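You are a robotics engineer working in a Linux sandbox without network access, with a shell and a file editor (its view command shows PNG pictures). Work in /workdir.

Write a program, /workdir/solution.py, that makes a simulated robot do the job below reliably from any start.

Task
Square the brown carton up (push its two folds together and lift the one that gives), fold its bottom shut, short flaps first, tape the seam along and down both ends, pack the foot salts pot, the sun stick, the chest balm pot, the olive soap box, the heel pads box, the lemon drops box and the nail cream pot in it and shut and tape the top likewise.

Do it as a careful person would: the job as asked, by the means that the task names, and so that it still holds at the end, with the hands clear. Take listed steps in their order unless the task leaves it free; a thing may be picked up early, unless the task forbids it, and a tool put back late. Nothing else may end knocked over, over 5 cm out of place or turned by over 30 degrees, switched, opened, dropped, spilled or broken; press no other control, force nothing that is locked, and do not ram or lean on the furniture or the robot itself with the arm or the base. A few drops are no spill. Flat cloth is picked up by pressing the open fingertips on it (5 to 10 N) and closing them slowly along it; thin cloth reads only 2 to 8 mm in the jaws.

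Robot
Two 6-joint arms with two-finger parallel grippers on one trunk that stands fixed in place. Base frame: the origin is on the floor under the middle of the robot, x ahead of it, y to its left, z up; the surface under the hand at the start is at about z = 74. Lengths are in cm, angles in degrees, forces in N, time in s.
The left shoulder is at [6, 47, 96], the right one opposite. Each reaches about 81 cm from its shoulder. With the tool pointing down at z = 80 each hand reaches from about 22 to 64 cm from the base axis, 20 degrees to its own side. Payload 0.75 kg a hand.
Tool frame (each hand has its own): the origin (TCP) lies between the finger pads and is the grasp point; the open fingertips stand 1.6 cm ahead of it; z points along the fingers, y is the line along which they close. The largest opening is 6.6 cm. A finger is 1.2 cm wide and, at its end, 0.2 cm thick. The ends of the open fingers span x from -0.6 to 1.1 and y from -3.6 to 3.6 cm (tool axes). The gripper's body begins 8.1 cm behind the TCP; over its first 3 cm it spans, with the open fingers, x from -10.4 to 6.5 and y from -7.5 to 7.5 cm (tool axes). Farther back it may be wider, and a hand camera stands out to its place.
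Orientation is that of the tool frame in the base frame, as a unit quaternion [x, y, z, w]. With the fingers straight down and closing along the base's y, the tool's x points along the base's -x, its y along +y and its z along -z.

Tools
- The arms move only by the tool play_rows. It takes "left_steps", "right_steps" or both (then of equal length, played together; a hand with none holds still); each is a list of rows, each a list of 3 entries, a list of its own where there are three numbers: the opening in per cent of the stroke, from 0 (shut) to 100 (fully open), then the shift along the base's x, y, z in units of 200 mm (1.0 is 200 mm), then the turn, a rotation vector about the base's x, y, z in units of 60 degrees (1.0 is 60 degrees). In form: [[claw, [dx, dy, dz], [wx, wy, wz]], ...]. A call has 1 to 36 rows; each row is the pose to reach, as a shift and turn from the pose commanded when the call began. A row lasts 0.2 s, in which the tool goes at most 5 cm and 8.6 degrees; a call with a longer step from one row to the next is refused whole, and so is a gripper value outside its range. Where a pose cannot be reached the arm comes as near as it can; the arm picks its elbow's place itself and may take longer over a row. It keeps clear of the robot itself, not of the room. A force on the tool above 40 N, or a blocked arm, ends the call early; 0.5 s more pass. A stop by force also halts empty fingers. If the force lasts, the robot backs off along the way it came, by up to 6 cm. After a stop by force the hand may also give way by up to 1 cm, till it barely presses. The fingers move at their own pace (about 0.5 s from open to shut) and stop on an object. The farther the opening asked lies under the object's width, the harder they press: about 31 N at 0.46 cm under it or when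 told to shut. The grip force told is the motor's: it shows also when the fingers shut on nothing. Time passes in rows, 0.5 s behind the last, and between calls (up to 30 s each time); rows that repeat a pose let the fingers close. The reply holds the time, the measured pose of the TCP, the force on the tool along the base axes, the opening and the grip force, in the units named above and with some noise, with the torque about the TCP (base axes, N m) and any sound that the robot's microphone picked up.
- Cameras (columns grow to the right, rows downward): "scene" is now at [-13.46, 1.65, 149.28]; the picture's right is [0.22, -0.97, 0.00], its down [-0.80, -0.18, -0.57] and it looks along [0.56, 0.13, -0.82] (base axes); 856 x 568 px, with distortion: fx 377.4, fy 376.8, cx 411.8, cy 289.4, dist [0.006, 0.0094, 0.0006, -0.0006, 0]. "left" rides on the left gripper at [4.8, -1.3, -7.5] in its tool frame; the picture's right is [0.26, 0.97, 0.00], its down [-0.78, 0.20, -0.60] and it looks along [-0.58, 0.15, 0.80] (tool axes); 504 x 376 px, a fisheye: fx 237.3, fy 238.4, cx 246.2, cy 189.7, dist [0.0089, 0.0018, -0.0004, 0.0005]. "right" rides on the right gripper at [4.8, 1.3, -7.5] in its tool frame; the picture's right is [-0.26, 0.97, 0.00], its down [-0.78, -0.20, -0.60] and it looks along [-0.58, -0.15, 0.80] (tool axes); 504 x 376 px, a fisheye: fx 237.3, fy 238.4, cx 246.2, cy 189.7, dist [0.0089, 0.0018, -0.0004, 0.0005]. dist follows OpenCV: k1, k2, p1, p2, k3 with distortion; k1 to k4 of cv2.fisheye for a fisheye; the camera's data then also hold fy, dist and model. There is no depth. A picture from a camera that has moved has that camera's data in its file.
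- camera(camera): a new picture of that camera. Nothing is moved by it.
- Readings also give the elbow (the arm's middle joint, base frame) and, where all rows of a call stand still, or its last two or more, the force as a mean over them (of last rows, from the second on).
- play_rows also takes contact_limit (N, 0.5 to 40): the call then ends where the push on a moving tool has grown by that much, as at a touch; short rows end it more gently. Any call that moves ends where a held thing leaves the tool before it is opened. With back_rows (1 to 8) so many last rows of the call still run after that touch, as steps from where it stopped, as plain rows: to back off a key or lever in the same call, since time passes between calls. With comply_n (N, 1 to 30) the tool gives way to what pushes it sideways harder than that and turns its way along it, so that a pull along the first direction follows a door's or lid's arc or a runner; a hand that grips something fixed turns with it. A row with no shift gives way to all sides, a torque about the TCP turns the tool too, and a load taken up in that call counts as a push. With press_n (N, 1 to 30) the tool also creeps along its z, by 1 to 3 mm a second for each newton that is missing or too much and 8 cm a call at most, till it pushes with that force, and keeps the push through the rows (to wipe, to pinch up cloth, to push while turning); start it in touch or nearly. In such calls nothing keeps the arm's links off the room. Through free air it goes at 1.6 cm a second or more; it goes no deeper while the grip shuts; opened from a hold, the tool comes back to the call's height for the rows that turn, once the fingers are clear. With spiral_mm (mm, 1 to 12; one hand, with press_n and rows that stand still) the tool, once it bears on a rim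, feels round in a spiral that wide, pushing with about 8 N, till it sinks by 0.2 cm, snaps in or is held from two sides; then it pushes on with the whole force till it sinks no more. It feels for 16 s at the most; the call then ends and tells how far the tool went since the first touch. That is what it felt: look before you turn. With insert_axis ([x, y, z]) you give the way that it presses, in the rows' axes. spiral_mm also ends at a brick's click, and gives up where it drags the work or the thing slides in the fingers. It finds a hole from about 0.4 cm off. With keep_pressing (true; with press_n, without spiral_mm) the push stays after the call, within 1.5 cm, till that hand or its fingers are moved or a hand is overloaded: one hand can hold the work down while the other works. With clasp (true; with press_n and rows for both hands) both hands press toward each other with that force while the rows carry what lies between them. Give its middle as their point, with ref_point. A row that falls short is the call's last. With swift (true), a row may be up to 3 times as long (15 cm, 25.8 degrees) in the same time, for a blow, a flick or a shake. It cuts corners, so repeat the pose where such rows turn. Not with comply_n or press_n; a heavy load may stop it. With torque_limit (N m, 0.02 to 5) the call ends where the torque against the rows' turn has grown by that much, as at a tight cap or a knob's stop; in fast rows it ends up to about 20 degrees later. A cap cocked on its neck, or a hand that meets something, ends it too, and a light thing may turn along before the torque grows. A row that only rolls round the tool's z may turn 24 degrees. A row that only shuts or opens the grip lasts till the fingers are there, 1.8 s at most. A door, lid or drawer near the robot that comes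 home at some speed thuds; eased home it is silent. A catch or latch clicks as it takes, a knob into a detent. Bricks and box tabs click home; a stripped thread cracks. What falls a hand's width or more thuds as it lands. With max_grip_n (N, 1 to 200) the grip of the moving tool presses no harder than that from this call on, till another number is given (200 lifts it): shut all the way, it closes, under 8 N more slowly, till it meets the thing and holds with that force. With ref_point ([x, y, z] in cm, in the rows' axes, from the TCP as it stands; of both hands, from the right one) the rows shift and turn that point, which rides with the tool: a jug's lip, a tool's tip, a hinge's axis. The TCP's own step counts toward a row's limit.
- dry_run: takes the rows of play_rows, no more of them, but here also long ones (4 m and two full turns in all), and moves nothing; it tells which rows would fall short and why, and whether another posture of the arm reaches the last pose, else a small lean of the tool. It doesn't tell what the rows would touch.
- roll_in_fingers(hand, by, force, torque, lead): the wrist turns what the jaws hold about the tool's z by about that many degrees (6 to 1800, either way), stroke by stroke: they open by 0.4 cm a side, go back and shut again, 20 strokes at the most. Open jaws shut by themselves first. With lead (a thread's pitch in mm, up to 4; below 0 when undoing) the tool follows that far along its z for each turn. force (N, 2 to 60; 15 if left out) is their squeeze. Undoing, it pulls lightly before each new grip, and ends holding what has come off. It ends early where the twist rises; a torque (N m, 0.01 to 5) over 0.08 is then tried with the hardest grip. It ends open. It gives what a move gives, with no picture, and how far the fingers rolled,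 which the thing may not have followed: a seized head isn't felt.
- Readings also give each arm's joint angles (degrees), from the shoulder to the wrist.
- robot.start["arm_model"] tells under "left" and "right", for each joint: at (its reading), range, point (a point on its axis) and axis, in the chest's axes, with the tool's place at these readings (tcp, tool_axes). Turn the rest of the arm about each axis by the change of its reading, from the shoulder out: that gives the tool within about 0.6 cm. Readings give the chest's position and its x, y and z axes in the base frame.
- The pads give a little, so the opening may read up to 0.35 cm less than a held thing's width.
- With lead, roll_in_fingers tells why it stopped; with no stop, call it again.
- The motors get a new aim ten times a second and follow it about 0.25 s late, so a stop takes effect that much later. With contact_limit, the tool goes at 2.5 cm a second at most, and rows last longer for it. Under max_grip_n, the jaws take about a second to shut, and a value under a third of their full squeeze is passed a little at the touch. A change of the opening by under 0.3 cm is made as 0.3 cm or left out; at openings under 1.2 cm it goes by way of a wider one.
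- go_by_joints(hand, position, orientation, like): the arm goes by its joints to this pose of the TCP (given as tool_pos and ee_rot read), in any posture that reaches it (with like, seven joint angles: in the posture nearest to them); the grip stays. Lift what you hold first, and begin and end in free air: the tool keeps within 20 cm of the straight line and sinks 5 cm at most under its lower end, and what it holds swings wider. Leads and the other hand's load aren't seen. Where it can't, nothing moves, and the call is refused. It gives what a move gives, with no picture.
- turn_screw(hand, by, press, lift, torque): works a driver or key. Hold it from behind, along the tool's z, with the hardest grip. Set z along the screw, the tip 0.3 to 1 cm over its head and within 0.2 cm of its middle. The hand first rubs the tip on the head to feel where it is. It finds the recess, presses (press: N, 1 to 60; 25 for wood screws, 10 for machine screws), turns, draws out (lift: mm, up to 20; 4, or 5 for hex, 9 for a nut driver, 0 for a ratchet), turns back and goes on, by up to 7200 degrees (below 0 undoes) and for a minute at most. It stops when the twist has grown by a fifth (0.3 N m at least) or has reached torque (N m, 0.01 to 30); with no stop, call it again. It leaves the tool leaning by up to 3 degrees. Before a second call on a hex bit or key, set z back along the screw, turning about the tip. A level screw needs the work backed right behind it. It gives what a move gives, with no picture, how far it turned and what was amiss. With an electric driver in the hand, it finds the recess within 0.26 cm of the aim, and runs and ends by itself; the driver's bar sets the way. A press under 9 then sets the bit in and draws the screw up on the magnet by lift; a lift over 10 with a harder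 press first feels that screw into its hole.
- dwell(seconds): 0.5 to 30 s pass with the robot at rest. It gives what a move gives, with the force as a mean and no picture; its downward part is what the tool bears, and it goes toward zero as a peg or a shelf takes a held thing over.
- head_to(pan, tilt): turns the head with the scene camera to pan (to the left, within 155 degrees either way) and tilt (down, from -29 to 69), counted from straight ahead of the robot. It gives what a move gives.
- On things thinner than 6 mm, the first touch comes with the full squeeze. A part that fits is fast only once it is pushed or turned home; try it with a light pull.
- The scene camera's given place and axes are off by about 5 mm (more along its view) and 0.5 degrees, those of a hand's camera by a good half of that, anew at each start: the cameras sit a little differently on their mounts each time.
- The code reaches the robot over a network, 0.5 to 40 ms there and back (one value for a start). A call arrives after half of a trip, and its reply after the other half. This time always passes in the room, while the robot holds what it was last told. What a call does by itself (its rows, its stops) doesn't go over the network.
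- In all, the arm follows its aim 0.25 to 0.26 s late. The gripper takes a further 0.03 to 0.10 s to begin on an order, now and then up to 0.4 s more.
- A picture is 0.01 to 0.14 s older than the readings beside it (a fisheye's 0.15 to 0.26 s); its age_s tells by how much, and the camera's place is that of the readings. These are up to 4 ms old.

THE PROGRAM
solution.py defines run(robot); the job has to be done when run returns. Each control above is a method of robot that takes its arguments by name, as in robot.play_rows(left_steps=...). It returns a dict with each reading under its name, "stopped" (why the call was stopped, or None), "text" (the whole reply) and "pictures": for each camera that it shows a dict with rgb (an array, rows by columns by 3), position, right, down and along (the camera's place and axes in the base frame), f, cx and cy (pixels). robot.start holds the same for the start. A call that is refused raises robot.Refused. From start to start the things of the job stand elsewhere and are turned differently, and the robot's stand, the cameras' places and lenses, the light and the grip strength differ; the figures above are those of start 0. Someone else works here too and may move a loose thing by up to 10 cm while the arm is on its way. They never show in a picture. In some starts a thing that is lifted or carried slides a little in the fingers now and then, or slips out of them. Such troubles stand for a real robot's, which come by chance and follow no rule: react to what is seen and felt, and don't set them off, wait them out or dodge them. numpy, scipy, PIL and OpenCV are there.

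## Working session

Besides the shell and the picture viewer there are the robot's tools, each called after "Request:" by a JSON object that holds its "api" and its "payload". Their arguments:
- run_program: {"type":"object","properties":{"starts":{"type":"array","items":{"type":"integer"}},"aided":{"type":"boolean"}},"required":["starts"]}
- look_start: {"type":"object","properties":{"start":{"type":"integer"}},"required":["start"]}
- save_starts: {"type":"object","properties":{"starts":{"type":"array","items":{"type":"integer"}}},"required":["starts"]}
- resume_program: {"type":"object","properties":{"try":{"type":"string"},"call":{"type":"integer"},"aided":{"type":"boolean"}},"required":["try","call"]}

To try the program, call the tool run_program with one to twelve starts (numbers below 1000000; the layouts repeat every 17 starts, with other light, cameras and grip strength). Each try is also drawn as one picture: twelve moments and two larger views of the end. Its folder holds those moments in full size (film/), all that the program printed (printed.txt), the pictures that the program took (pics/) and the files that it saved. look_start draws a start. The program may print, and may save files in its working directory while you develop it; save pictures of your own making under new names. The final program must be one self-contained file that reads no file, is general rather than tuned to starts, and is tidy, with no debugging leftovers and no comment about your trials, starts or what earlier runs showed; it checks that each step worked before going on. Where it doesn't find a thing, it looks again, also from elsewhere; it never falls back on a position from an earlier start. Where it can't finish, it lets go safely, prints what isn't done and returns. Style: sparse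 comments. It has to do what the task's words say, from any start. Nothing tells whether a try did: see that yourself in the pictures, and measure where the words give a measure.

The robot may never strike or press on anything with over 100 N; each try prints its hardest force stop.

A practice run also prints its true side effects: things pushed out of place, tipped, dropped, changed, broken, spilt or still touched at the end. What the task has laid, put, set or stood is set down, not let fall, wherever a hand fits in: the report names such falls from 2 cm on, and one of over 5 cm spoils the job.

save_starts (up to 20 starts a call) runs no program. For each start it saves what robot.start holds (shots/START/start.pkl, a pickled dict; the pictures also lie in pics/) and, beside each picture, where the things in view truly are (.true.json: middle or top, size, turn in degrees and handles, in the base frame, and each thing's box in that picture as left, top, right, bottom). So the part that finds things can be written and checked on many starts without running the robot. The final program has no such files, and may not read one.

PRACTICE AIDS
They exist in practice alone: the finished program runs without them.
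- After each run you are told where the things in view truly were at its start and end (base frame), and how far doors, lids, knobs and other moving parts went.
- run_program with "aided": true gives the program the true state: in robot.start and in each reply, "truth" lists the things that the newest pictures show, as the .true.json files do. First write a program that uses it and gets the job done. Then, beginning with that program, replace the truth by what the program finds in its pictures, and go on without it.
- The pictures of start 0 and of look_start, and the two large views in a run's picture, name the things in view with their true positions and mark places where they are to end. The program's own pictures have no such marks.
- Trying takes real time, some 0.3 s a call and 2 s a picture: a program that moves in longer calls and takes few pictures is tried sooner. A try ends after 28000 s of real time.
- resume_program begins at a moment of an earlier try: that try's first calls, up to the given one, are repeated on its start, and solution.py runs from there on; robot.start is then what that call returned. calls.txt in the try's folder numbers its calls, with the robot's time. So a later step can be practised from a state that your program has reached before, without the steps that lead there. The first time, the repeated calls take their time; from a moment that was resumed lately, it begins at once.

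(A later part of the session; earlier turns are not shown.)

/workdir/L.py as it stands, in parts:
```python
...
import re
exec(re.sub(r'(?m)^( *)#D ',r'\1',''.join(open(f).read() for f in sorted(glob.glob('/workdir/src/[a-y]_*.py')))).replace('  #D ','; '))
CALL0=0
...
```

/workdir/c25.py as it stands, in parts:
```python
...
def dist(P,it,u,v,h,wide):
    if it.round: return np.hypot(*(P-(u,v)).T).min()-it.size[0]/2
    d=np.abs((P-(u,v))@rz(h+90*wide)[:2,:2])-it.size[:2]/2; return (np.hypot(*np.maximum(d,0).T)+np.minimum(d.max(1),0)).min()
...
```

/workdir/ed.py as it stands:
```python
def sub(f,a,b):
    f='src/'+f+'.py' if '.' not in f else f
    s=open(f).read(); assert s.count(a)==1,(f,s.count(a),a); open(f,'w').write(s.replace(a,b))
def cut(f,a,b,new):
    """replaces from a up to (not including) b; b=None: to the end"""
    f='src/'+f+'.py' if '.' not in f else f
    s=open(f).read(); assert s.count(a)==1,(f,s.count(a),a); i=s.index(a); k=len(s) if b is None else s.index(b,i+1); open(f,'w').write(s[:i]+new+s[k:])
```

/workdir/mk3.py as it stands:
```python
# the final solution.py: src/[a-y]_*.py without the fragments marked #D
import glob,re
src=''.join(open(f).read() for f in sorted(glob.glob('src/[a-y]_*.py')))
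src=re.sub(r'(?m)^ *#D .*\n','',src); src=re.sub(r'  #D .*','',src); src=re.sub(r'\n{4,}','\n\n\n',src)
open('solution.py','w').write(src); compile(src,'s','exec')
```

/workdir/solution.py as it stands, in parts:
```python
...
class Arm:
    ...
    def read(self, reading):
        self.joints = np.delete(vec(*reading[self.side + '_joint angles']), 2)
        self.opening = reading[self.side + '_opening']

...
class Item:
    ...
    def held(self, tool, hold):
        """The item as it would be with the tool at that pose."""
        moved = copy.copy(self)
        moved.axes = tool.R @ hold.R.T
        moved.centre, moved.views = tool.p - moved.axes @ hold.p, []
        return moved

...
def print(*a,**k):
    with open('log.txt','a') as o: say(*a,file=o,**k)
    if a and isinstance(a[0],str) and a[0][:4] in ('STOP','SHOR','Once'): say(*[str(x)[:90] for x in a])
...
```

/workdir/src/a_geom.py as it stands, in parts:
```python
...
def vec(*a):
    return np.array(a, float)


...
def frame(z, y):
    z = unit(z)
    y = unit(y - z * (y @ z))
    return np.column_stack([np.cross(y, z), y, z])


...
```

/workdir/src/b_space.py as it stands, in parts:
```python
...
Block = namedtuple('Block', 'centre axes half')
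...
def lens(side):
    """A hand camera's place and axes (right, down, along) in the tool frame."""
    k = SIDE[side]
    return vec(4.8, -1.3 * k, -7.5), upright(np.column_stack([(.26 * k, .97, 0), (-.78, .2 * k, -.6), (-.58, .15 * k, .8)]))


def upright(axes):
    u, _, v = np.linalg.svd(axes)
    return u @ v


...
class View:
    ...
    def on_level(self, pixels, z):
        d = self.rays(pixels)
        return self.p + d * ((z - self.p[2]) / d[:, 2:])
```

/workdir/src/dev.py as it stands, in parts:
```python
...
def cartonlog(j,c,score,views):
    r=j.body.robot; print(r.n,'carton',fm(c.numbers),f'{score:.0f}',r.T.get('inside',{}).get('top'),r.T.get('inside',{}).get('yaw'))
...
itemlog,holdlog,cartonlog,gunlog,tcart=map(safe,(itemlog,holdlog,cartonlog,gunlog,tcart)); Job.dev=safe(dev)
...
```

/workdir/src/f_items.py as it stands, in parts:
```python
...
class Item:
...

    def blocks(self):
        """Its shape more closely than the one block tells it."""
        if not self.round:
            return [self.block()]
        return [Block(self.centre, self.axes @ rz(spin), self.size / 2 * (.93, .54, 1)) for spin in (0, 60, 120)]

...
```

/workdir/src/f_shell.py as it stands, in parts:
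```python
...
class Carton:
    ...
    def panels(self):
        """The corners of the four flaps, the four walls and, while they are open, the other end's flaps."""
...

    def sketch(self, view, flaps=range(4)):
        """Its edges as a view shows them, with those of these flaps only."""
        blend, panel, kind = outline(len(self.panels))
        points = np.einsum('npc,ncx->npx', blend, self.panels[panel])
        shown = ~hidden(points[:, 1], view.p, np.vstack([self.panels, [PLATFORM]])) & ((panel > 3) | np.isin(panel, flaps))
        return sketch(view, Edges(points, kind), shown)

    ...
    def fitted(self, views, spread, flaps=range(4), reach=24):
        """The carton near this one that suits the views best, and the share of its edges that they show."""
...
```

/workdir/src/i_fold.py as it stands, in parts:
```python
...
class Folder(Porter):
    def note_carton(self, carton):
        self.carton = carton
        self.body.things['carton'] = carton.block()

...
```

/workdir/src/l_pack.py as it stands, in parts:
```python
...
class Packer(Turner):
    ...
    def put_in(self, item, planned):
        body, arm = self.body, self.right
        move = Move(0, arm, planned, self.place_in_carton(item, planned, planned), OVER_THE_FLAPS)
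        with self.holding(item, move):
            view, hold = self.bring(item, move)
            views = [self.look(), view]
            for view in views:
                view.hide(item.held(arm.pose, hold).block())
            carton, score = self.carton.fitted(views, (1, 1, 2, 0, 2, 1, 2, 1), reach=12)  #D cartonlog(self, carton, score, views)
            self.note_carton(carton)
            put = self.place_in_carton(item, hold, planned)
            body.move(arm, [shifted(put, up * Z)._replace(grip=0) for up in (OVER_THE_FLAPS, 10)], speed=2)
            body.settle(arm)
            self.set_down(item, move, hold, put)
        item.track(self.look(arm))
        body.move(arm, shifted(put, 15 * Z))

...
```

```bash
cd /workdir && python mk3.py && cat > unused.py <<'EOF'
import ast,collections,re
src=open('solution.py').read(); t=ast.parse(src)
loads=collections.Counter()
for n in ast.walk(t):
    if isinstance(n,ast.Name) and isinstance(n.ctx,ast.Load): loads[n.id]+=1
    if isinstance(n,ast.Attribute) and isinstance(n.ctx,ast.Load): loads[n.attr]+=1
for n in ast.walk(t):
    if isinstance(n,(ast.FunctionDef,ast.ClassDef)) and not loads[n.name] and not n.name.startswith('__'): print('unused def',n.name,n.lineno)
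    if isinstance(n,ast.Attribute) and isinstance(n.ctx,ast.Store) and not loads[n.attr]: print('unused attr',n.attr,n.lineno)
    if isinstance(n,(ast.Import,ast.ImportFrom)):
        for a in n.names:
            if not loads[(a.asname or a.name).split('.')[0]]: print('unused import',a.name)
    if isinstance(n,ast.FunctionDef):
        L={x.id for x in ast.walk(n) if isinstance(x,ast.Name) and isinstance(x.ctx,ast.Load)}
        for x in ast.walk(n):
            if isinstance(x,ast.Name) and isinstance(x.ctx,ast.Store) and x.id not in L and x.id!='_': print('unused local',n.name,x.id,x.lineno)
        for a in n.args.args:
            if a.arg not in L and a.arg!='self': print('unused arg',n.name,a.arg,n.lineno)
for n in t.body:
    if isinstance(n,ast.Assign):
        for x in ast.walk(n):
            if isinstance(x,ast.Name) and isinstance(x.ctx,ast.Store) and not loads[x.id]: print('unused global',x.id,x.lineno)
L=[len(l) for l in src.split('\n')]; print([(k,sum(x>k for x in L)) for k in (100,110,120,130,140,150)])
EOF
python unused.py; grep -n "\.blocks()" solution.py; cat src/a_geom.py src/b_space.py src/d_fit.py
```

```text
unused def lens 184
unused def run 2406
unused def on_level 263
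unused local put_in score 2342
[(100, 279), (110, 165), (120, 72), (130, 17), (140, 5), (150, 1)]
1752:        others = [block for i, block in enumerate(self.carton.blocks()[:4]) if i != flap]
"""Squares up, folds, tapes, packs and seals a carton with two soft arms. Units: cm, degrees, N."""
import contextlib
import copy
import functools
import itertools
import math
import re
import time
from collections import namedtuple

import cv2
import numpy as np
from scipy.optimize import least_squares
from scipy.spatial.distance import cdist
from scipy.spatial.transform import Rotation

SIDE = {'left': 1, 'right': -1}
X, Y, Z = np.eye(3)
Pose = namedtuple('Pose', 'p R grip push', defaults=(None, None))


class Failed(Exception):
    pass


# ---------------------------------------------------------------- geometry

def vec(*a):
    return np.array(a, float)


def unit(v):
    return np.asarray(v, float) / np.linalg.norm(v)


def sin(a):
    return np.sin(np.radians(a))


def cos(a):
    return np.cos(np.radians(a))


def atan(y, x):
    return np.degrees(np.arctan2(y, x))


def wrap(a, period=360):
    return (a + period / 2) % period - period / 2


def turn(rotvec):
    return Rotation.from_rotvec(np.radians(rotvec)).as_matrix()


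def turn_of(R):
    return np.degrees(Rotation.from_matrix(R).as_rotvec())


def rx(a):
    c, s = math.cos(math.radians(a)), math.sin(math.radians(a))
    return np.array([[1, 0, 0], [0, c, -s], [0, s, c]])


def ry(a):
    c, s = math.cos(math.radians(a)), math.sin(math.radians(a))
    return np.array([[c, 0, s], [0, 1, 0], [-s, 0, c]])


def rz(a):
    c, s = math.cos(math.radians(a)), math.sin(math.radians(a))
    return np.array([[c, -s, 0], [s, c, 0], [0, 0, 1]])


def frame(z, y):
    z = unit(z)
    y = unit(y - z * (y @ z))
    return np.column_stack([np.cross(y, z), y, z])


DOWN = frame(-Z, Y)
TIP = 1.6


def tip_at(point, R, grip=None, push=None):
    return Pose(np.asarray(point, float) - TIP * R[:, 2], R, grip, push)


def shifted(pose, by):
    return pose._replace(p=pose.p + by)




# ---------------------------------------------------------------- clearance

TABLE, BOARD, BOOTH = 74.0, 74.9, 63
Block = namedtuple('Block', 'centre axes half')
CUBE = np.array(list(itertools.product((-1, 1), repeat=3)))
PALM = np.array([(x, y, -9.6, 1.5) for x in (-1, 1) for y in np.linspace(-5.8, 5.8, 6)] +
                [(3, 0, -9.6, 1.6), (5.1, 0, -8.4, 1.9), (-5, 0, -13.5, 1.6), (-8.4, 0, -12, 2.5), (-10, 0, -13.3, 2.5),
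                 (0, 0, -13, 3.2), (0, 0, -16.5, 3.4), (0, 0, -20, 3.8)])
FINGERS = np.array([(x * (.5 + .13 * d), y * (.1 + .2 * d), TIP - d, .1 + .2 * d)
                    for d in (.1, 1, 2, 3.2, 4.6, 6.4) for y in (1, -1) for x in (1, -1)])


def between_corners(low, high):
    return Block((vec(*low) + high) / 2, np.eye(3), (vec(*high) - low) / 2)


def furniture(middle):
    """Table, platform, the arms' feet and the booth's walls, for a booth round that y."""
    return [between_corners(*corners) for corners in (
        ((-50, -99, 0), (120, 99, TABLE)), ((-50, -99, 0), (18.8, 99, 83.3)),
        ((0, 40, 0), (13, 54, 99)), ((0, -54, 0), (13, -40, 99)),
        ((-50, middle + BOOTH - .5, 0), (120, 150, 200)), ((-50, -150, 0), (120, middle - BOOTH + .5, 200)))]


def hand_balls(pose, grip, fingers=True):
    """The hand as balls, each a row of its middle and radius."""
    balls = np.vstack([PALM, FINGERS + np.outer(np.sign(FINGERS[:, 1]), (0, grip / 2, 0, 0))]) if fingers else PALM
    return carried(balls, pose)


def carried(balls, pose):
    return np.column_stack([pose.p + balls[:, :3] @ pose.R.T, balls[:, 3]])


def padded(balls):
    """All but the fingers keep some more distance."""
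    return balls + np.outer(balls[:, 3] > 1.45, (0, 0, 0, .7))


def gap(balls, blocks):
    if not blocks:
        return np.inf
    centre, axes, half = map(np.array, zip(*blocks))
    d = np.abs((balls[:, :3] - centre[:, None]) @ axes) - half[:, None]
    return (np.sqrt((np.maximum(d, 0) ** 2).sum(2)) + np.minimum(d.max(2), 0) - balls[:, 3]).min()


def gap_between(a, b):
    return (cdist(a[:, :3], b[:, :3]) - a[:, 3:] - b[:, 3]).min()


def route(free, a, b, detour):
    """Joint postures from a to b between which the arm is free, or None. The detour is the last resort."""
    def clear(u, v):
        n = math.ceil(np.abs(v - u).max() / 2.5) + 1
        return all(free(u + (v - u) * i / n) for i in sorted(range(1, n), key=lambda i: -(i & -i)))

    def length(*way):
        return np.linalg.norm(np.diff([a, *way, b], axis=0) * (2, 2, 2, 1, 1, .5), axis=1).sum()

    if clear(a, b):
        return [b]
    rng = np.random.default_rng(0)
    spread = rng.uniform(6, 35, (500, 1)) * (1, 1, 1, 1.3, 1.3, 1.5)
    vias = a + (b - a) * rng.uniform(-.1, 1.1, (500, 1)).clip(0, 1) + rng.normal(0, spread)
    from_a, to_b = [], []
    for via in sorted(filter(free, [*vias, *detour]), key=length):
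        first, second = clear(a, via), clear(via, b)
        if first and second:
            return [via, b]
        from_a += [via] * first
        to_b += [via] * second
        if min(len(from_a), len(to_b)) > 15:
            break
    for u, v in sorted(itertools.product(from_a[:20], to_b[:20]), key=lambda pair: length(*pair)):
        if clear(u, v):
            return [u, v, b]
    way, rest = [a], [*from_a[:3], *filter(free, detour), *to_b[:3], b]
    while rest:
        reached = [i for i, via in enumerate(rest) if clear(way[-1], via)]
        if not reached:
            return None
        way, rest = way + [rest[reached[-1]]], rest[reached[-1] + 1:]
    return way[1:]


# ---------------------------------------------------------------- cameras

UNSEEN = .4


def lens(side):
    """A hand camera's place and axes (right, down, along) in the tool frame."""
    k = SIDE[side]
    return vec(4.8, -1.3 * k, -7.5), upright(np.column_stack([(.26 * k, .97, 0), (-.78, .2 * k, -.6), (-.58, .15 * k, .8)]))


def upright(axes):
    u, _, v = np.linalg.svd(axes)
    return u @ v


def disc(radius):
    return cv2.getStructuringElement(cv2.MORPH_ELLIPSE, (2 * radius + 1,) * 2)


class View:
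    def __init__(self, picture, wood=None):
        self.rgb, self.wood, self.hues = picture['rgb'], wood, {}
        self.p = vec(*picture['position'])
        self.R = upright(np.column_stack([picture[k] for k in ('right', 'down', 'along')]))
        self.focal = vec(picture['f'], picture['fy'])
        self.middle = vec(picture['cx'], picture['cy'])
        self.dist = vec(*picture['dist'])
        self.fisheye = picture['model'] == 'fisheye'
        level = np.log(cv2.GaussianBlur(self.rgb.astype(np.float32), (0, 0), .7) + 12)
        red, green, blue = np.moveaxis(level, -1, 0)
        self.tone = np.dstack([level.mean(2), 2 * (red - green), 1.5 * (green - blue)])
        greenish = self.tone[..., 2] - self.tone[..., 1] > .45
        dark = (self.rgb.max(2) < .36 * np.percentile(self.rgb.max(2), 90)) & ~greenish
        self.clear = 1 - cv2.dilate(cv2.morphologyEx(dark.astype(np.uint8), cv2.MORPH_OPEN, disc(5)), disc(3))

    def slopes(self):
        dx, dy = (cv2.Sobel(self.tone, cv2.CV_32F, *order, scale=1 / 8) * self.clear[..., None] for order in ((1, 0), (0, 1)))
        return np.dstack([(dx * dx).sum(2), (dx * dy).sum(2), (dy * dy).sum(2)])

    def shares(self):
        return hue_maps(self, self.wood)

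    def hue(self, names):
        """How far each pixel has one of these hues; where something else is in front, that is left open."""
        if names not in self.hues:
            share = sum(self.shares[name] for name in names) + UNSEEN * sum(self.shares[name] for name in GAUDY - set(names))
            self.hues[names] = np.where(self.clear, share, np.float32(UNSEEN))
        return self.hues[names]

    def hide(self, *blocks):
        for block in blocks:
            corners = block.centre + (CUBE * block.half) @ block.axes.T
            if ((corners - self.p) @ self.R[:, 2] > 1).all():
                cv2.fillConvexPoly(self.clear, cv2.convexHull(self.project(corners).astype(np.int32)), 0)

    def nudged(self, error):
        return self.p + error[:3], turn(error[3:]) @ self.R

    def project(self, points, eye=None):
        p, R = eye or (self.p, self.R)
        x, y, z = np.moveaxis((np.asarray(points, float) - p) @ R, -1, 0)
        k = self.dist
        if self.fisheye:
            r = np.hypot(x, y) + 1e-9
            t = np.arctan2(r, z)
            s = t * (1 + t ** 2 * (k[0] + t ** 2 * (k[1] + t ** 2 * (k[2] + t ** 2 * k[3])))) / r
            u, v = x * s, y * s
        else:
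            x, y = x / np.maximum(z, 1e-3), y / np.maximum(z, 1e-3)
            r2 = np.minimum(x * x + y * y, 4)
            s = 1 + r2 * (k[0] + r2 * (k[1] + r2 * k[4]))
            u = x * s + 2 * k[2] * x * y + k[3] * (r2 + 2 * x * x)
            v = y * s + k[2] * (r2 + 2 * y * y) + 2 * k[3] * x * y
        return np.stack([u, v], -1) * self.focal + self.middle

    def rays(self, pixels):
        K = np.array([[self.focal[0], 0, self.middle[0]], [0, self.focal[1], self.middle[1]], [0, 0, 1]])
        undo = cv2.fisheye.undistortPoints if self.fisheye else cv2.undistortPoints
        flat = undo(np.asarray(pixels, float).reshape(-1, 1, 2), K, self.dist)[:, 0]
        return np.column_stack([flat, np.ones(len(flat))]) @ self.R.T

    def on_level(self, pixels, z):
        d = self.rays(pixels)
        return self.p + d * ((z - self.p[2]) / d[:, 2:])


# ---------------------------------------------------------------- fitting edges to pictures

STEP, LINE, EITHER = 0, 1, 2
Edges = namedtuple('Edges', 'points kind')
Sketch = namedtuple('Sketch', 'view pixels kind shown')


def edges(lines):
    """Cuts lines (start, end, kind, number of pieces) into pieces, each with its start, middle and end."""
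    points = [np.add(a, np.subtract(b, a) * ((np.arange(n)[:, None] + (0, .5, 1)) / n)[..., None]) for a, b, _, n in lines]
    return Edges(np.concatenate(points), np.repeat([line[2] for line in lines], [line[3] for line in lines]))


def sketch(view, pieces, shown=1, eye=None):
    p, R = eye or (view.p, view.R)
    return Sketch(view, view.project(pieces.points, eye), pieces.kind, shown * ((pieces.points[:, 1] - p) @ R[:, 2] > 3))


def responses(drawn, reach):
    """For each piece, its normal, and how much the picture looks like its edge at each half pixel's offset."""
    a, middle, b = np.moveaxis(drawn.pixels, 1, 0)
    length = np.linalg.norm(b - a, axis=1)
    normal = (b - a)[:, ::-1] * (1, -1) / (length[:, None] + 1e-6)
    t = np.linspace(-.85, .85, 8)[:, None]
    along = middle[:, None] + (b - a)[:, None] * t / 2 + ((a + b) / 2 - middle)[:, None] * t ** 2
    offsets = np.arange(-reach - 3, reach + 3.1, .5)
    grid = (along[:, :, None] + normal[:, None, None] * offsets[:, None]).astype(np.float32).reshape(-1, len(offsets), 2)
    seen = cv2.remap(drawn.view.clear, grid, None, cv2.INTER_NEAREST).reshape(len(a), 8, -1)
    tone = cv2.remap(drawn.view.tone, grid, None, cv2.INTER_LINEAR).reshape(len(a), 8, -1, 3)
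    seen = seen[:, :, :-12] * seen[:, :, 12:]
    step = np.linalg.norm(((tone[:, :, 8:-4] - tone[:, :, 4:-8]) * seen[..., None]).mean(1), axis=2) * 1.3
    light = tone[..., 0]
    line = ((np.minimum(light[:, :, :-12], light[:, :, 12:]) - light[:, :, 6:-6]) * seen).mean(1).clip(0) * 2
    strength = np.choose(drawn.kind[:, None], [step, line, np.maximum(step, 1.5 * line)])
    near = cv2.dilate(strength, np.ones((1, 11), np.uint8)) + 1e-4
    weight = drawn.shown * np.clip(length / 8, 0, 1)
    return normal, (strength / near) ** 3 * near / (near + .08) * weight[:, None]


def linearised(model, x, spread, reach):
    drawn = model(x)
    normal, table = map(np.vstack, zip(*(responses(d, reach) for d in drawn)))
    middles = [np.vstack([d.pixels[:, 1] for d in sketches])
               for sketches in [drawn] + [model(x + .05 * step) for step in np.diag(spread)]]
    return ((np.array(middles[1:]) - middles[0]) * normal).sum(2).T / .05, table.astype(np.float32)


def search(model, guess, spread, reach=24):
    """The numbers, near a guess, with which the model's edges lie best on the pictures, and each piece's score."""
    rng = np.random.default_rng(0)
    guess, spread = np.asarray(guess, float), np.asarray(spread, float)
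    x, one = guess, np.eye(len(guess))
    for limit, size in ((reach, 3000), (7, 400)):
        J, table = linearised(model, x, spread, limit)
        used = table.max(1) > 0
        if not used.any():
            break
        J, table = J[used], np.pad(table[used], ((0, 0), (1, 1)))
        stiffness = J.T @ J / len(J)
        crowd = rng.multivariate_normal(0 * x, np.linalg.inv(one + stiffness / (limit / 2.5) ** 2), size)
        for blur in np.repeat(np.geomspace(limit / 6, .6, 5), 2):
            soft = cv2.GaussianBlur(table, (0, 1), 2 * blur) * (1 + blur) ** .5
            at = np.clip(np.rint(2 * (crowd @ J.T + limit) + 1), 0, table.shape[1] - 1).astype(int)
            score = soft[np.arange(len(J)), at].sum(1) - .5 * ((crowd + (x - guess) / spread) ** 2).sum(1)
            best = crowd[np.argsort(-score)[:40]]
            jitter = rng.multivariate_normal(0 * x, np.linalg.inv(4 * one + stiffness / blur ** 2 * len(x)), 400)
            crowd = np.vstack([best, best[(40 * rng.random(400) ** 2).astype(int)] + jitter])
        x = x + best[:5].mean(0) * spread
    return refine(model, x, guess, spread)


def refine(model, x, guess, spread, rounds=3):
    offsets = np.arange(-4, 4.1, .5)
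    for _ in range(rounds):
        J, table = linearised(model, x, spread, 4)
        near = table * np.exp(-offsets ** 2 / 18)
        peak = near.argmax(1)
        around = table ** 2 * (np.abs(offsets - offsets[peak, None]) < 1.1)
        off = around @ offsets / (around.sum(1) + 1e-9)
        step = np.zeros(len(x))
        for _ in range(4):
            score = table[np.arange(len(table)), peak] / (1 + (off - J @ step) ** 2 / 2)
            step = np.linalg.solve(J.T * score @ J + np.eye(len(x)), J.T * score @ off - (x - guess) / spread)
        x = x + step * spread
    return x, score
```

```bash
cd /workdir && cat > /tmp/p.py <<'EOF'
from ed import *
cut('b_space',"def lens(side):","def upright(axes):","")
cut('b_space',"\n    def on_level(self, pixels, z):",None,"")
sub('l_pack',"""            carton, score = self.carton.fitted(views, (1, 1, 2, 0, 2, 1, 2, 1), reach=12)  #D cartonlog(self, carton, score, views)
            self.note_carton(carton)
""","""            self.note_carton(self.carton.fitted(views, (1, 1, 2, 0, 2, 1, 2, 1), reach=12)[0])  #D cartonlog(self, self.carton, 0, views)
""")
cut('f_shell',"    def blocks(self):","    def sketch(self, view",'''    def flap_block(self, flap):
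        a, b, c, d = self.panels[flap]
        return Block((a + c) / 2, frame(d - a, b - a), vec(.2, math.dist(a, b) / 2, math.dist(a, d) / 2))

''')
sub('i_fold',"[block for i, block in enumerate(self.carton.blocks()[:4]) if i != flap]","[self.carton.flap_block(other) for other in range(4) if other != flap]")
EOF
python /tmp/p.py; cat src/e_calib.py src/f_items.py
```

```text
# ---------------------------------------------------------------- finding the bench, and the arms' own errors

SURVEY = [(15, 22, 93, 60, 78, 4), (13, 28, 89, 57, 81, 86), (40, -13, 150, 125, 25, 55), (71, 40, 54, -17, 92, 57),
          (80, 20, 88, -37, 78, 14), (80, 38, 63, -50, 88, -130), (28, 21, 82, 20, 79, -100)]
ARM_ERRORS = vec(1, 1, 1, 2, 2, 6, .3, .3, .3, .3, .3, .3)
HEAD_ERRORS = np.full(6, .6)


def placed(pieces, x, y, yaw, z=0):
    return pieces._replace(points=pieces.points @ rz(yaw).T + (x, y, z))


def joined(*parts):
    return Edges(*map(np.concatenate, zip(*parts)))


BOARD_EDGES = edges([line for s in (1, -1) for line in (((17 * s, -47, BOARD), (17 * s, 47, BOARD), STEP, 30),
                                                        ((-17, 47 * s, BOARD), (17, 47 * s, BOARD), STEP, 11))])
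FLAT_EDGES = edges([line for s in (1, -1) for line in (
    ((5.8 * s, 3.58, 76.05), (12.3 * s, 3.58, 76.05), LINE, 2),
    ((4.68 * s, 4, 76.25), (4.68 * s, 18, 75.6), LINE, 4), ((5.09 * s, 3, 76.25), (5.09 * s, -18, 76.07), LINE, 6),
    ((12.4 * s, 4, 76.25), (12.4 * s, 18, 75.6), EITHER, 4), ((12.75 * s, 3, 76.25), (12.75 * s, -18, 76.07), EITHER, 6))]
    + [((-12.4, 18.52, 75.6), (12.4, 18.52, 75.6), EITHER, 8), ((-12.7, -18.4, 76.07), (12.7, -18.4, 76.07), EITHER, 8)])


def best_search(model, guesses, spread, reach=24):
    return max((search(model, guess, spread, reach) for guess in guesses), key=lambda found: found[1].sum())


def from_head(view, pieces, eye=None):
    """Sketches the pieces that the robot's own platform leaves in the head's sight."""
    return [sketch(view, pieces, pieces.points[:, 1, 0] > 23, eye)]


def find_bench(view):
    """The places (x, y, yaw) of the board and of the flat carton on it."""
    both = joined(BOARD_EDGES, FLAT_EDGES)
    guesses = [(x, y, 0) for x in (35, 39, 43) for y in (-7, -2, 3)]
    near = best_search(lambda x: from_head(view, placed(both, *x)), guesses, (3, 3, 3))[0]
    board, score = search(lambda x: from_head(view, placed(BOARD_EDGES, *x)), near, (1, 1, 1), 10)
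    if score.mean() < .2:
        raise Failed('the packing board is not to be seen')
    return board, find_flat(view, board, .2)


def find_booth(view):
    """The y of the middle between the booth's walls, which look warmer than the table at their feet."""
    middles, steps = np.arange(-15, 15, .25), 0
    for k in SIDE.values():
        ys = middles + k * (BOOTH + vec(-.7, .7)[:, None])
        pixels = view.project(np.stack(np.broadcast_arrays(np.arange(30, 88)[:, None, None], ys, TABLE), -1))
        warmth = sample(view.tone, pixels)[..., 1:].sum(3)
        steps += ((warmth[:, 1] - warmth[:, 0]) * sample(view.clear, pixels).min(1)).mean(0)
    if steps.max() < .15:
        raise Failed('the walls of the booth are not to be seen')
    return middles[steps.argmax()]


def find_flat(view, near, least=.39):
    guesses = [near + (x, y, 0) for x in (0, -6, 6) for y in (0, -6, 6)]
    flat, score = best_search(lambda x: [sketch(view, placed(FLAT_EDGES, *x))], guesses, (3, 3, 4))
    if score.mean() < least:
        raise Failed('the flat carton is not to be seen')
    return flat


def find_sheet(view):
    """The instruction sheet, which leans back behind the board."""
    axes, half = ry(29.4), vec(.2, 21, 15)
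    middle = 15 * axes[:, 2] + 74.3 * Z
    a, b, c, d = (middle + axes @ (half * (0, i, k)) for i, k in ((-1, -1), (1, -1), (1, 1), (-1, 1)))
    outline = edges([(a, b, STEP, 12), (b, c, STEP, 9), (c, d, STEP, 12), (d, a, STEP, 9)])
    guesses = [(x, y, 0) for x in (60, 66, 72) for y in range(-20, 21, 8)]
    (x, y, yaw), score = best_search(lambda x: [sketch(view, placed(outline, *x))], guesses, (4, 4, 8), 30)
    if score.mean() < .2:
        raise Failed('the instruction sheet is not to be seen')
    return Block(rz(yaw) @ middle + (x, y, 0), rz(yaw) @ axes, half)


def ring(x, y, z, radius, count, kind):
    a = (np.arange(count)[:, None] + (0, .5, 1)) * 360 / count
    return Edges(np.stack([x + radius * cos(a), y + radius * sin(a), z + 0 * a], -1), np.full(count, kind))


GUN_EDGES = joined(ring(3.75, .95, 80.3, 5.4, 14, STEP), ring(3.75, .95, 80.3, 3.67, 12, EITHER), edges([
    ((-15.3, -3, 79.3), (-2.7, -3, 79.3), STEP, 6), ((-15.3, -.7, 79.3), (-2.7, -.7, 79.3), STEP, 6),
    ((-15.3, -3, 79.3), (-15.3, -.7, 79.3), STEP, 1), ((-2.7, -3, 79.3), (-2.7, -.7, 79.3), STEP, 1)]))
GUN_PARTS = {'gun handle': ((-15.6, -3.5, 75.5), (-2, -.3, 79.6)), 'gun roll': ((-1.8, -4.6, 75), (9.3, 6.5, 80.5)),
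             'gun head': ((8, -6.6, 75), (15.8, 2, 80.6))}


def find_gun(views, near, turns=(0,)):
    guesses = [near + guess for guess in itertools.product((0, -6, 6), (0, -6, 6), turns)]
    gun, score = best_search(lambda x: [sketch(view, placed(GUN_EDGES, *x)) for view in views], guesses, (3, 3, 5))
    return gun if score.mean() > .2 else None


def gun_blocks(gun):
    blocks = {name: between_corners(*corners) for name, corners in GUN_PARTS.items()}
    return {name: Block(rz(gun[2]) @ b.centre + (*gun[:2], 0), rz(gun[2]), b.half) for name, b in blocks.items()}


def seen_from(arm, view, joints, errors, bench):
    """Where a hand's view was truly taken, going by the bench in it; None if that doesn't show well."""
    eyes = [arm.eye(view, joints, errors + by * np.eye(12)[joint]) for joint, by in ((0, 0), (3, -8), (3, 8), (5, -8), (5, 8))]
    guesses = [np.r_[p - view.p, turn_of(R @ view.R.T)] for p, R in eyes]
    error, score = best_search(lambda x: [sketch(view, bench, eye=view.nudged(x))], guesses, (1, 1, 1, 3, 3, 3), 30)
    return view.nudged(error) if score.sum() > 22 else None


def errors_of(arm, x):
    return x[12:24] if arm.sign > 0 else x[24:]


def agreed(x, sightings):
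    """Moves the bench and sets the arms' errors so that the hands' cameras come to where they were seen to be."""
    def changed(by):
        G = rz(by[2])[:2, :2]
        return np.r_[x[:3] + by[:3], x[:2] + by[:2] + G @ (x[3:5] - x[:2]), x[5] + by[2], x[6:12], by[3:]]

    def misfit(by):
        now, misses = changed(by), [by / np.r_[2, 2, 2, ARM_ERRORS, ARM_ERRORS]]
        for arm, view, joints, seen in sightings:
            p, R = arm.eye(view, joints, errors_of(arm, now))
            misses += [(p - (*now[:2], 0) - rz(by[2]) @ (seen[0] - (*x[:2], 0))) / .2, turn_of(R @ seen[1].T @ rz(-by[2])) / .4]
        return np.concatenate(misses)

    return changed(least_squares(misfit, np.r_[0, 0, 0, x[12:]], loss='soft_l1', ftol=1e-3).x)


def fit_errors(body, scene, shots, board, flat):
    """Sets the errors of both arms and of the scene camera so that all views agree; returns the places of board and carton."""
    def bench(x):
        return joined(placed(BOARD_EDGES, *x[:3]), placed(FLAT_EDGES, *x[3:6]))

    def by_head(x):
        return from_head(scene, bench(x), scene.nudged(x[6:12]))

    def by_all(x):
        pieces = bench(x)
        return by_head(x) + [sketch(view, pieces, eye=arm.eye(view, joints, errors_of(arm, x))) for arm, view, joints in shots]

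    guess = np.r_[board, flat, np.zeros(30)]
    spread = np.r_[np.full(6, 2), HEAD_ERRORS, ARM_ERRORS, ARM_ERRORS]
    heights = [guess[:12] + up * np.eye(12)[8] for up in (0, -1.2, 1.2)]
    x = np.r_[best_search(by_head, heights, spread[:12].clip(0, .8), 12)[0], guess[12:]]
    for _ in range(2):
        sightings = [(*shot, seen_from(*shot, errors_of(shot[0], x), bench(x))) for shot in shots]
        sightings = [sighting for sighting in sightings if sighting[3]]
        x = agreed(x, sightings)
        x[6:12] = best_search(lambda head: by_head(np.r_[x[:6], head]), [np.zeros(6), x[6:12]], 1.3 * HEAD_ERRORS, 16)[0]
        x = refine(by_all, x, guess, spread, 4)[0]
    body.head = x[6:12]
    for arm in body.arms.values():
        if sum(sighting[0] is arm for sighting in sightings) < 4:
            raise Failed(f'the {arm.side} camera does not make out the bench')
        arm.offset, arm.mount = np.split(errors_of(arm, x), 2)
        arm.aim = arm.pose_at(arm.q)
    return x[:3], x[3:6]


# ---------------------------------------------------------------- finding the goods

HUES = {'blue': [(-.65, -.75), (-.9, -.95), (-1.15, -1.1)], 'purple': [(-.03, -.7), (.1, -.9), (.28, -1.2)],
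        'pink': [(.38, -.4), (.6, -.55), (.42, -.66)], 'green': [(-.36, .33), (-.55, .3)],
        'yellow': [(.05, .75), (-.05, 1.05), (.15, 1.1)], 'orange': [(.65, .65), (.5, .5), (.7, .85)],
        'red': [(.65, -.15), (1, -.05), (1.4, .1)], 'white': [(-.2, -.3)],
        'grey': [(-.39, -.45)], 'wood': [(0, 0), (.1, .03), (-.1, -.08), (.25, .18)]}
GAUDY = {'blue', 'purple', 'pink', 'green', 'yellow'}


def hue_maps(view, wood):
    """How far each pixel has each hue; wood is the board's own tone for this camera."""
    tone = view.tone - wood
    like = {name: np.max([np.exp(-((tone[..., 1] - a) ** 2 + (tone[..., 2] - b) ** 2) / .035) for a, b in hues], 0)
            for name, hues in HUES.items()}
    bright = np.clip((tone[..., 0] - .25) / .15, 0, 1)
    like['white'], like['grey'] = like['white'] + like['grey'] * bright, like['grey'] * (1 - bright)
    shaded = np.clip(-tone[..., 0] / .15, 0, 1) * np.clip((-.05 - tone[..., 1] - tone[..., 2]) / .08, 0, 1)
    like['white'], like['wood'] = like['white'] + .6 * like['wood'] * shaded, like['wood'] * (1 - .6 * shaded)
    total = sum(like.values()) + 1e-3
    return {name: (share / total).astype(np.float32) for name, share in like.items()}


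def wood_tone(views, board):
    spots = np.array([(x, y, BOARD) for x in range(-12, 17, 2) for y in range(-44, 45, 2) if abs(y) > 19])
    spots = spots @ rz(board[2]).T + (*board[:2], 0)
    return np.median(np.vstack([sample(view.tone, view.project(spots))[sample(view.clear, view.project(spots)) > 0]
                                for view in views]), 0)


def sample(image, pixels, outside=0):
    flat = pixels.reshape(-1, 2).astype(np.float32)
    grid = np.resize(flat, (len(flat) // 1000 + 1, 1000, 2))
    values = cv2.remap(image, grid, None, cv2.INTER_LINEAR, borderValue=(outside,) * 3)
    return values.reshape(-1, *image.shape[2:])[:len(flat)].reshape(*pixels.shape[:-1], *image.shape[2:])


class Item:
    """A pot or a box. It is painted in bands, each (up to this share of its height, its hues)."""

    def __init__(self, name, size, mark, *bands):
        self.name, self.mark, self.round = name, mark, len(size) == 2
        self.size = vec(size[0], *size[-2:])
        self.centre = self.axes = self.lost_at = None
        self.views, self.known = [], False
        angles = np.arange(12) * 30
        ring = np.column_stack([cos(angles), sin(angles)]) if self.round else vec((1, 1), (-1, 1), (-1, -1), (1, -1))
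        n = len(ring)
        self.corners = np.vstack([np.column_stack([ring, np.full(n, z)]) for z in (-1, 1)]) * self.size / 2
        one, following = np.eye(2 * n), np.roll(np.arange(n), -1)
        low, high = one[:n], one[n:]
        across, ups = ((.5,), (.08, .25, .42, .58, .75, .92)) if self.round else ((.12, .5, .88), (.08, .3, .5, .7, .92))
        spots = [((1 - u) * ((1 - t) * low[i] + t * low[k]) + u * ((1 - t) * high[i] + t * high[k]), i, u)
                 for i, k in enumerate(following) for t in across for u in ups]
        spots += [(r * cap[i] + (1 - r) * cap.mean(0), n + u, u) for u, cap in enumerate((low, high))
                  for i in range(0, n, n // 4) for r in (.3, .8)]
        self.spots, self.spot_face, heights = map(np.array, zip(*spots))
        self.spot_band = np.searchsorted([band[0] for band in bands], heights)
        self.hues = [band[1:] for band in bands]
        rims = [(i, k, i, n) for i, k in enumerate(following)] + [(n + i, n + k, i, n + 1) for i, k in enumerate(following)]
        self.rims = np.array(rims + [(k, n + k, i, k) for i, k in enumerate(following)])
        sides = np.cross(self.corners[following] - self.corners[:n], Z) * self.size[2]
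        cap = self.size[0] * self.size[1] * (.75 if self.round else 1)
        self.faces = np.vstack([sides, -cap * Z, cap * Z])
        self.face_middles = np.vstack([(self.corners[:n] + self.corners[n + following]) / 2, np.outer((-.5, .5), self.size * Z)])

    @property
    def tilt(self):
        return math.degrees(math.acos(min(1, abs(self.axes[2, 2]))))

    def lose(self, near):
        self.views, self.known, self.lost_at = [], False, vec(*near[:2], 77)

    def block(self):
        return Block(self.centre, self.axes, self.size / 2 * ((.9, .9, 1) if self.round else 1))

    def blocks(self):
        """Its shape more closely than the one block tells it."""
        if not self.round:
            return [self.block()]
        return [Block(self.centre, self.axes @ rz(spin), self.size / 2 * (.93, .54, 1)) for spin in (0, 60, 120)]

    def held(self, tool, hold):
        """The item as it would be with the tool at that pose."""
        moved = copy.copy(self)
        moved.axes = tool.R @ hold.R.T
        moved.centre, moved.views = tool.p - moved.axes @ hold.p, []
        return moved

    def likeness(self, view, centres, axes, outline=True):
        """How well each of these poses explains a view: about 1 for the colour, and as much for the outline."""
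        pixels = view.project(centres[:, None] + self.corners @ axes.transpose(0, 2, 1))
        eye = np.einsum('hi,hij->hj', view.p - centres, axes)
        distance = np.linalg.norm(eye, axis=1)
        facing = ((eye[:, None] - self.face_middles) * self.faces).sum(2) / distance[:, None]
        area = facing.clip(0)[:, self.spot_face] / np.bincount(self.spot_face)[self.spot_face]
        at, painted = self.spots @ pixels, np.zeros(area.shape)
        for i, hues in enumerate(self.hues):
            painted[:, self.spot_band == i] = sample(view.hue(hues), at[:, self.spot_band == i], UNSEEN)
        nearness = distance.mean() / distance
        score = ((2 * painted - .9) * area).sum(1) * nearness ** 2 / (self.size[0] * self.size[2])
        if not outline:
            return score
        a, b = pixels[:, self.rims[:, 0]], pixels[:, self.rims[:, 1]]
        length = np.linalg.norm(b - a, axis=2) + 1e-6
        nx, ny = np.moveaxis((b - a)[..., ::-1] * (1, -1) / length[..., None], -1, 0)[..., None]
        length = length * (facing[:, self.rims[:, 2]] * facing[:, self.rims[:, 3]] < 0)
        along = a[:, :, None] + (b - a)[:, :, None] * vec(.12, .38, .62, .88)[:, None]
        xx, xy, yy = np.moveaxis(sample(view.slopes, along), -1, 0)
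        edge = np.sqrt((xx * nx * nx + 2 * xy * nx * ny + yy * ny * ny).clip(0))
        usual = 2 * (self.size[0] + self.size[2]) * view.focal[0] / distance.mean()
        return score + ((2 * edge / (edge + .07) - .5).mean(2) * length).sum(1) / usual

    def shows_in(self, view):
        return self.likeness(view, self.centre[None], self.axes[None])[0] > .5

    def posed(self, x, floor):
        """Poses from rows of (x, y, spin, tilt about x, tilt about y, lift), and how far either end is off the floor."""
        axes = (Rotation.from_rotvec(np.radians(x[:, 3:6] * (1, 1, 0))) * Rotation.from_euler('z', x[:, 2:3], True)).as_matrix()
        corners = self.corners @ axes.transpose(0, 2, 1) + x[:, None, :3] * (1, 1, 0)
        ends = (floor(corners) - corners[..., 2]).reshape(len(x), 2, -1).max(2)
        return np.column_stack([x[:, :2], ends.max(1) + x[:, 5]]), axes, np.ptp(ends, axis=1)

    def best_pose(self, views, floor, crowd, spread, rounds):
        rng = np.random.default_rng(0)
        for i in range(rounds):
            centres, axes, unborne = self.posed(crowd, floor)
            score = sum(self.likeness(view, centres, axes) for view in views) / len(views) - .2 * crowd[:, 5] ** 2
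            if spread[3]:
                score -= .05 * unborne.clip(0, 3) + .05
            order = np.argsort(-score)[:16]
            best, top = crowd[order], score[order[0]]
            crowd = np.vstack([best, best[(16 * rng.random(150) ** 1.5).astype(int)] + rng.normal(0, spread * .75 ** i, (150, 6))])
        return top, best[0]

    def fit(self, views, floor, near, within=2.5):
        """Takes the pose round a place that suits the views best, standing or toppled, and returns how well it does."""
        rng = np.random.default_rng(1)
        spin = 0 if self.round else 1
        crowd = np.column_stack([near[:2] + rng.uniform(-within, within, (1400, 2)), spin * rng.uniform(0, 180, 1400),
                                 np.zeros((1400, 3))])
        crowd[::2, 3] = 180
        standing = self.best_pose(views, floor, crowd[:600], vec(.6, .6, 15 * spin, 0, 0, 0), 9)
        heading, tilt = rng.uniform(0, 360, 1400), np.minimum(rng.uniform(15, 130, 1400), 90)
        crowd[:, 3:5] = np.column_stack([-sin(heading), cos(heading)]) * tilt[:, None]
        crowd[:, 2] = spin * (heading + 90 * rng.integers(0, 2, 1400))
        toppled = self.best_pose(views, floor, crowd, vec(.6, .6, 10 * spin, 10, 10, .15), 13)
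        score, x = toppled if toppled[0] > standing[0] and np.hypot(*toppled[1][3:5]) > 12 else standing
        self.centre, self.axes = (part[0] for part in self.posed(x[None], floor)[:2])
        return score

    def adjust(self, views, spread, about):
        """Shifts and turns it, in the axes of a pose and about that, to suit the views; returns how well the last one does."""
        rng = np.random.default_rng(0)
        crowd = np.vstack([np.zeros(6), rng.normal(0, spread, (600, 6))])
        for i in range(9):
            turns = Rotation.from_rotvec(np.radians(crowd[:, 3:] @ about.R.T)).as_matrix()
            centres, axes = about.p + turns @ (self.centre - about.p) + crowd[:, :3] @ about.R.T, turns @ self.axes
            scores = [self.likeness(view, centres, axes) for view in views]
            order = np.argsort(((crowd / (spread + 1e-9)) ** 2).sum(1) * .01 - sum(scores))[:16]
            best = crowd[order]
            crowd = np.vstack([best, best[(16 * rng.random(150) ** 1.5).astype(int)] + rng.normal(0, spread * .6 * .7 ** i, (150, 6))])
        self.centre, self.axes = centres[order[0]], axes[order[0]]
        return scores[-1][order[0]]

    def track(self, view):
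        """Corrects the pose a little by a view from close by; says whether the item is still there."""
        was, upright = Pose(self.centre, np.eye(3)), self.tilt < 1
        spread = vec(.5, .5, .15, 0, 0, 0 if self.round else 5) if upright else vec(.5, .5, .3, 3, 3, 3)
        score = self.adjust(self.views[-1:] * (not upright) + [view], spread, was)  #D self.score = score
        return score > .35 and math.dist(was.p, self.centre) < 1.6

    def hold_seen(self, view, tool, hold):
        """How it sits in the fingers, as the hand's own camera shows it. A swivel has to show clearly to count."""
        straight, swivelled = self.held(tool, hold), self.held(tool, hold)
        scores = straight.adjust([view], vec(.6, .05, .5, 0, 0, 0), tool), swivelled.adjust([view], vec(.6, .05, .5, 0, 25, 0), tool)
        held = swivelled if scores[1] > scores[0] + .2 else straight  #D self.score = max(scores)
        return hold._replace(p=(tool.p - held.centre) @ held.axes, R=held.axes.T @ tool.R) if max(scores) > .6 else hold

    def likely_places(self, view, floor, count=3):
        spots = np.array([(x, y, 77.5) for x in np.arange(20, 78, 1.5) for y in np.arange(-66, 66, 1.5)])
        marked = sample(cv2.blur(view.shares[self.mark] * view.clear, (21, 21)), view.project(spots))
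        spots, marked = spots[marked > .005], marked[marked > .005]
        places = []
        if len(spots):
            rests = ((0, 0, 0, 0), (90, 0, 0, 0), (90, 0, 70, 0), (0, 90, 0, 0), (0, -90, 0, 0), (90, 0, -90, 0))
            poses = [self.posed(np.column_stack([spots[:, :2], np.tile(rest, (len(spots), 1))]), floor) for rest in rests]
            scores = np.max([self.likeness(view, *pose[:2], outline=False) for pose in poses], 0) + 6 * marked.clip(0, .08)
            for spot in spots[np.argsort(-scores)]:
                if len(places) < count and all(np.linalg.norm(spot - place) > 5 for place in places):
                    places.append(spot)
        return places

    def balls(self):
        """The item as balls, in its own frame."""
        width, thickness, height = self.size
        return np.array([(x, 0, z, thickness / 2) for x in {(thickness - width) / 2, (width - thickness) / 2}
                         for z in np.linspace(thickness - height, height - thickness, 3).clip(-9, 9) / 2])

    def holds(self):
        """Ways to hold it, by their pitch from its top; each has its worth, and the tool's poses in the item's frame."""
        reach = self.size[2] / 2
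        for pitch, depth, past in itertools.product(range(-180, 180, 15), {1.2, 2, min(3, reach)}, (1, .3)):
            if past < 1 and not 25 < abs(pitch) < 155:
                continue
            for end in (1, -1) if 70 < abs(pitch) < 110 else (np.sign(cos(pitch)),):
                turns = [rz(spin) @ ry(pitch) @ DOWN for spin in range(0, 360, 15 if self.round else 90)]
                yield pitch, min(depth, 2.2) / 2 + past - abs(wrap(pitch, 180)) / 90, [
                    tip_at(end * (reach - depth) * Z + past * R[:, 2], R, min(STROKE, self.width(R) + 3)) for R in turns]

    def width(self, R):
        return self.size[0] if self.round else np.abs(R[:, 1]) @ self.size


def goods():
    return [Item('foot salts pot', (4.6, 7.5), 'purple', (1, 'purple')),
            Item('sun stick', (3.6, 7.8), 'orange', (.6, 'orange'), (1, 'white')),
            Item('chest balm pot', (5, 4.2), 'blue', (1, 'blue')),
            Item('olive soap box', (5, 3, 7.5), 'green', (1, 'green')),
            Item('heel pads box', (5, 2.8, 7), 'red', (.2, 'red'), (1, 'white', 'red')),
            Item('lemon drops box', (4.5, 3.2, 6), 'yellow', (.35, 'yellow', 'green'), (.95, 'yellow'), (1, 'yellow', 'green')),
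            Item('nail cream pot', (4.2, 5), 'pink', (1, 'pink'))]
```

```bash
cd /workdir && cat > /tmp/p.py <<'EOF'
from ed import *
cut('f_items',"    def blocks(self):","    def held(self, tool, hold):","")
sub('f_items',".clip(-9, 9) / 2"," / 2")
EOF
python /tmp/p.py; cat > wrapl.py <<'EOF'
import ast,io,tokenize
LIM=120
def wrap_once(src):
    lines=src.split('\n'); stack=[]; cands={}; prev=None
    for t in tokenize.generate_tokens(io.StringIO(src).readline):
        r,c=t.start
        if stack and prev and prev.end[0]==r and t.type not in (tokenize.NL,tokenize.COMMENT):
            kind=None
            if prev.string==',' and t.string not in ')]}': kind=1
            elif t.string in('for','if') and t.type==tokenize.NAME: kind=0 if t.string=='for' else 1.5
            elif t.string in('and','or','else'): kind=2
            elif t.string in '+-' and t.string and lines[r-1][c+1:c+2]==' ': kind=2.5
            elif t.string=='*' and lines[r-1][c+1:c+2]==' ': kind=4
            if kind is not None: cands.setdefault(r,[]).append((len(stack),kind,c,stack[-1]))
        if t.type==tokenize.OP and t.string in '([{': stack.append(c+1)
        elif t.type==tokenize.OP and t.string in ')]}': stack.pop()
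        prev=t
    for r,l in enumerate(lines,1):
        if len(l)>LIM:
            ok=[(d*3+k+ind/25-c/200,c,ind) for d,k,c,ind in cands.get(r,[]) if len(l[:c].rstrip())<=LIM and ind+len(l)-c<=LIM and len(l)-c>8 and c-ind>8]
            if ok:
                _,c,ind=min(ok); lines[r-1]=l[:c].rstrip()+'\n'+' '*ind+l[c:]; return '\n'.join(lines)
def wrap(src):
    d=ast.dump(ast.parse(src))
    while (s:=wrap_once(src)): src=s
    assert ast.dump(ast.parse(src))==d; return src
EOF
cat > mk3.py <<'EOF'
# the final solution.py: src/[a-y]_*.py without the fragments marked #D
import glob,re,wrapl
src=''.join(open(f).read() for f in sorted(glob.glob('src/[a-y]_*.py')))
src=re.sub(r'(?m)^ *#D .*\n','',src); src=re.sub(r'  #D .*','',src); src=re.sub(r'\n{4,}','\n\n\n',src)
open('/tmp/unwrapped.py','w').write(src); src=wrapl.wrap(src)
open('solution.py','w').write(src); compile(src,'s','exec')
EOF
python mk3.py; python unused.py; awk 'length>120 {print FILENAME":"NR": "$0}' solution.py | cut -c13-
```

```text
unused def run 2445
[(100, 240), (110, 110), (120, 13), (130, 2), (140, 0), (150, 0)]
815:     """Sets the errors of both arms and of the scene camera so that all views agree; returns the places of board and carton."""
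961:         """Poses from rows of (x, y, spin, tilt about x, tilt about y, lift), and how far either end is off the floor."""
998:         """Shifts and turns it, in the axes of a pose and about that, to suit the views; returns how well the last one does."""
1050:         """Ways to hold it, by their pitch from its top; each has its worth, and the tool's poses in the item's frame."""
1179:         """At which places, from the right wall over the seam to the left wall, a view shows tape on both sides of the middle."""
1477:         """The best way for the right hand to take a standing item so that it can go into the carton, if there is one."""
1486:         """Stands the item on either end at one of an arm's stands, handy for packing if it can; else puts it by to take it anew."""
1562:         """Takes an item for a move. After a mishap the hand puts it back if it can and lets go, and the goods are looked over."""
1729:     """Steps for over_flaps that crease the far long flap, close to where the right hand bears, and pass over its edge."""
1731:         return WIDE - 5.8 * sin(bend) + off * cos(bend), -4, .9 + 5.8 * cos(bend) + off * sin(bend), push * sin(bend), push * cos(bend)
1897:         """Pinches a flap and bends it inward: a push would tip the carton, or fold the tube flat. Says whether it gave."""
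1988:         """Folds the short flaps and the near long one; the right hand keeps them so till the left has brought the far one."""
2039: # The roller's place along the seam and its height, the gun's lean, and the push along and down. Under 45 degrees the blade cuts.
```

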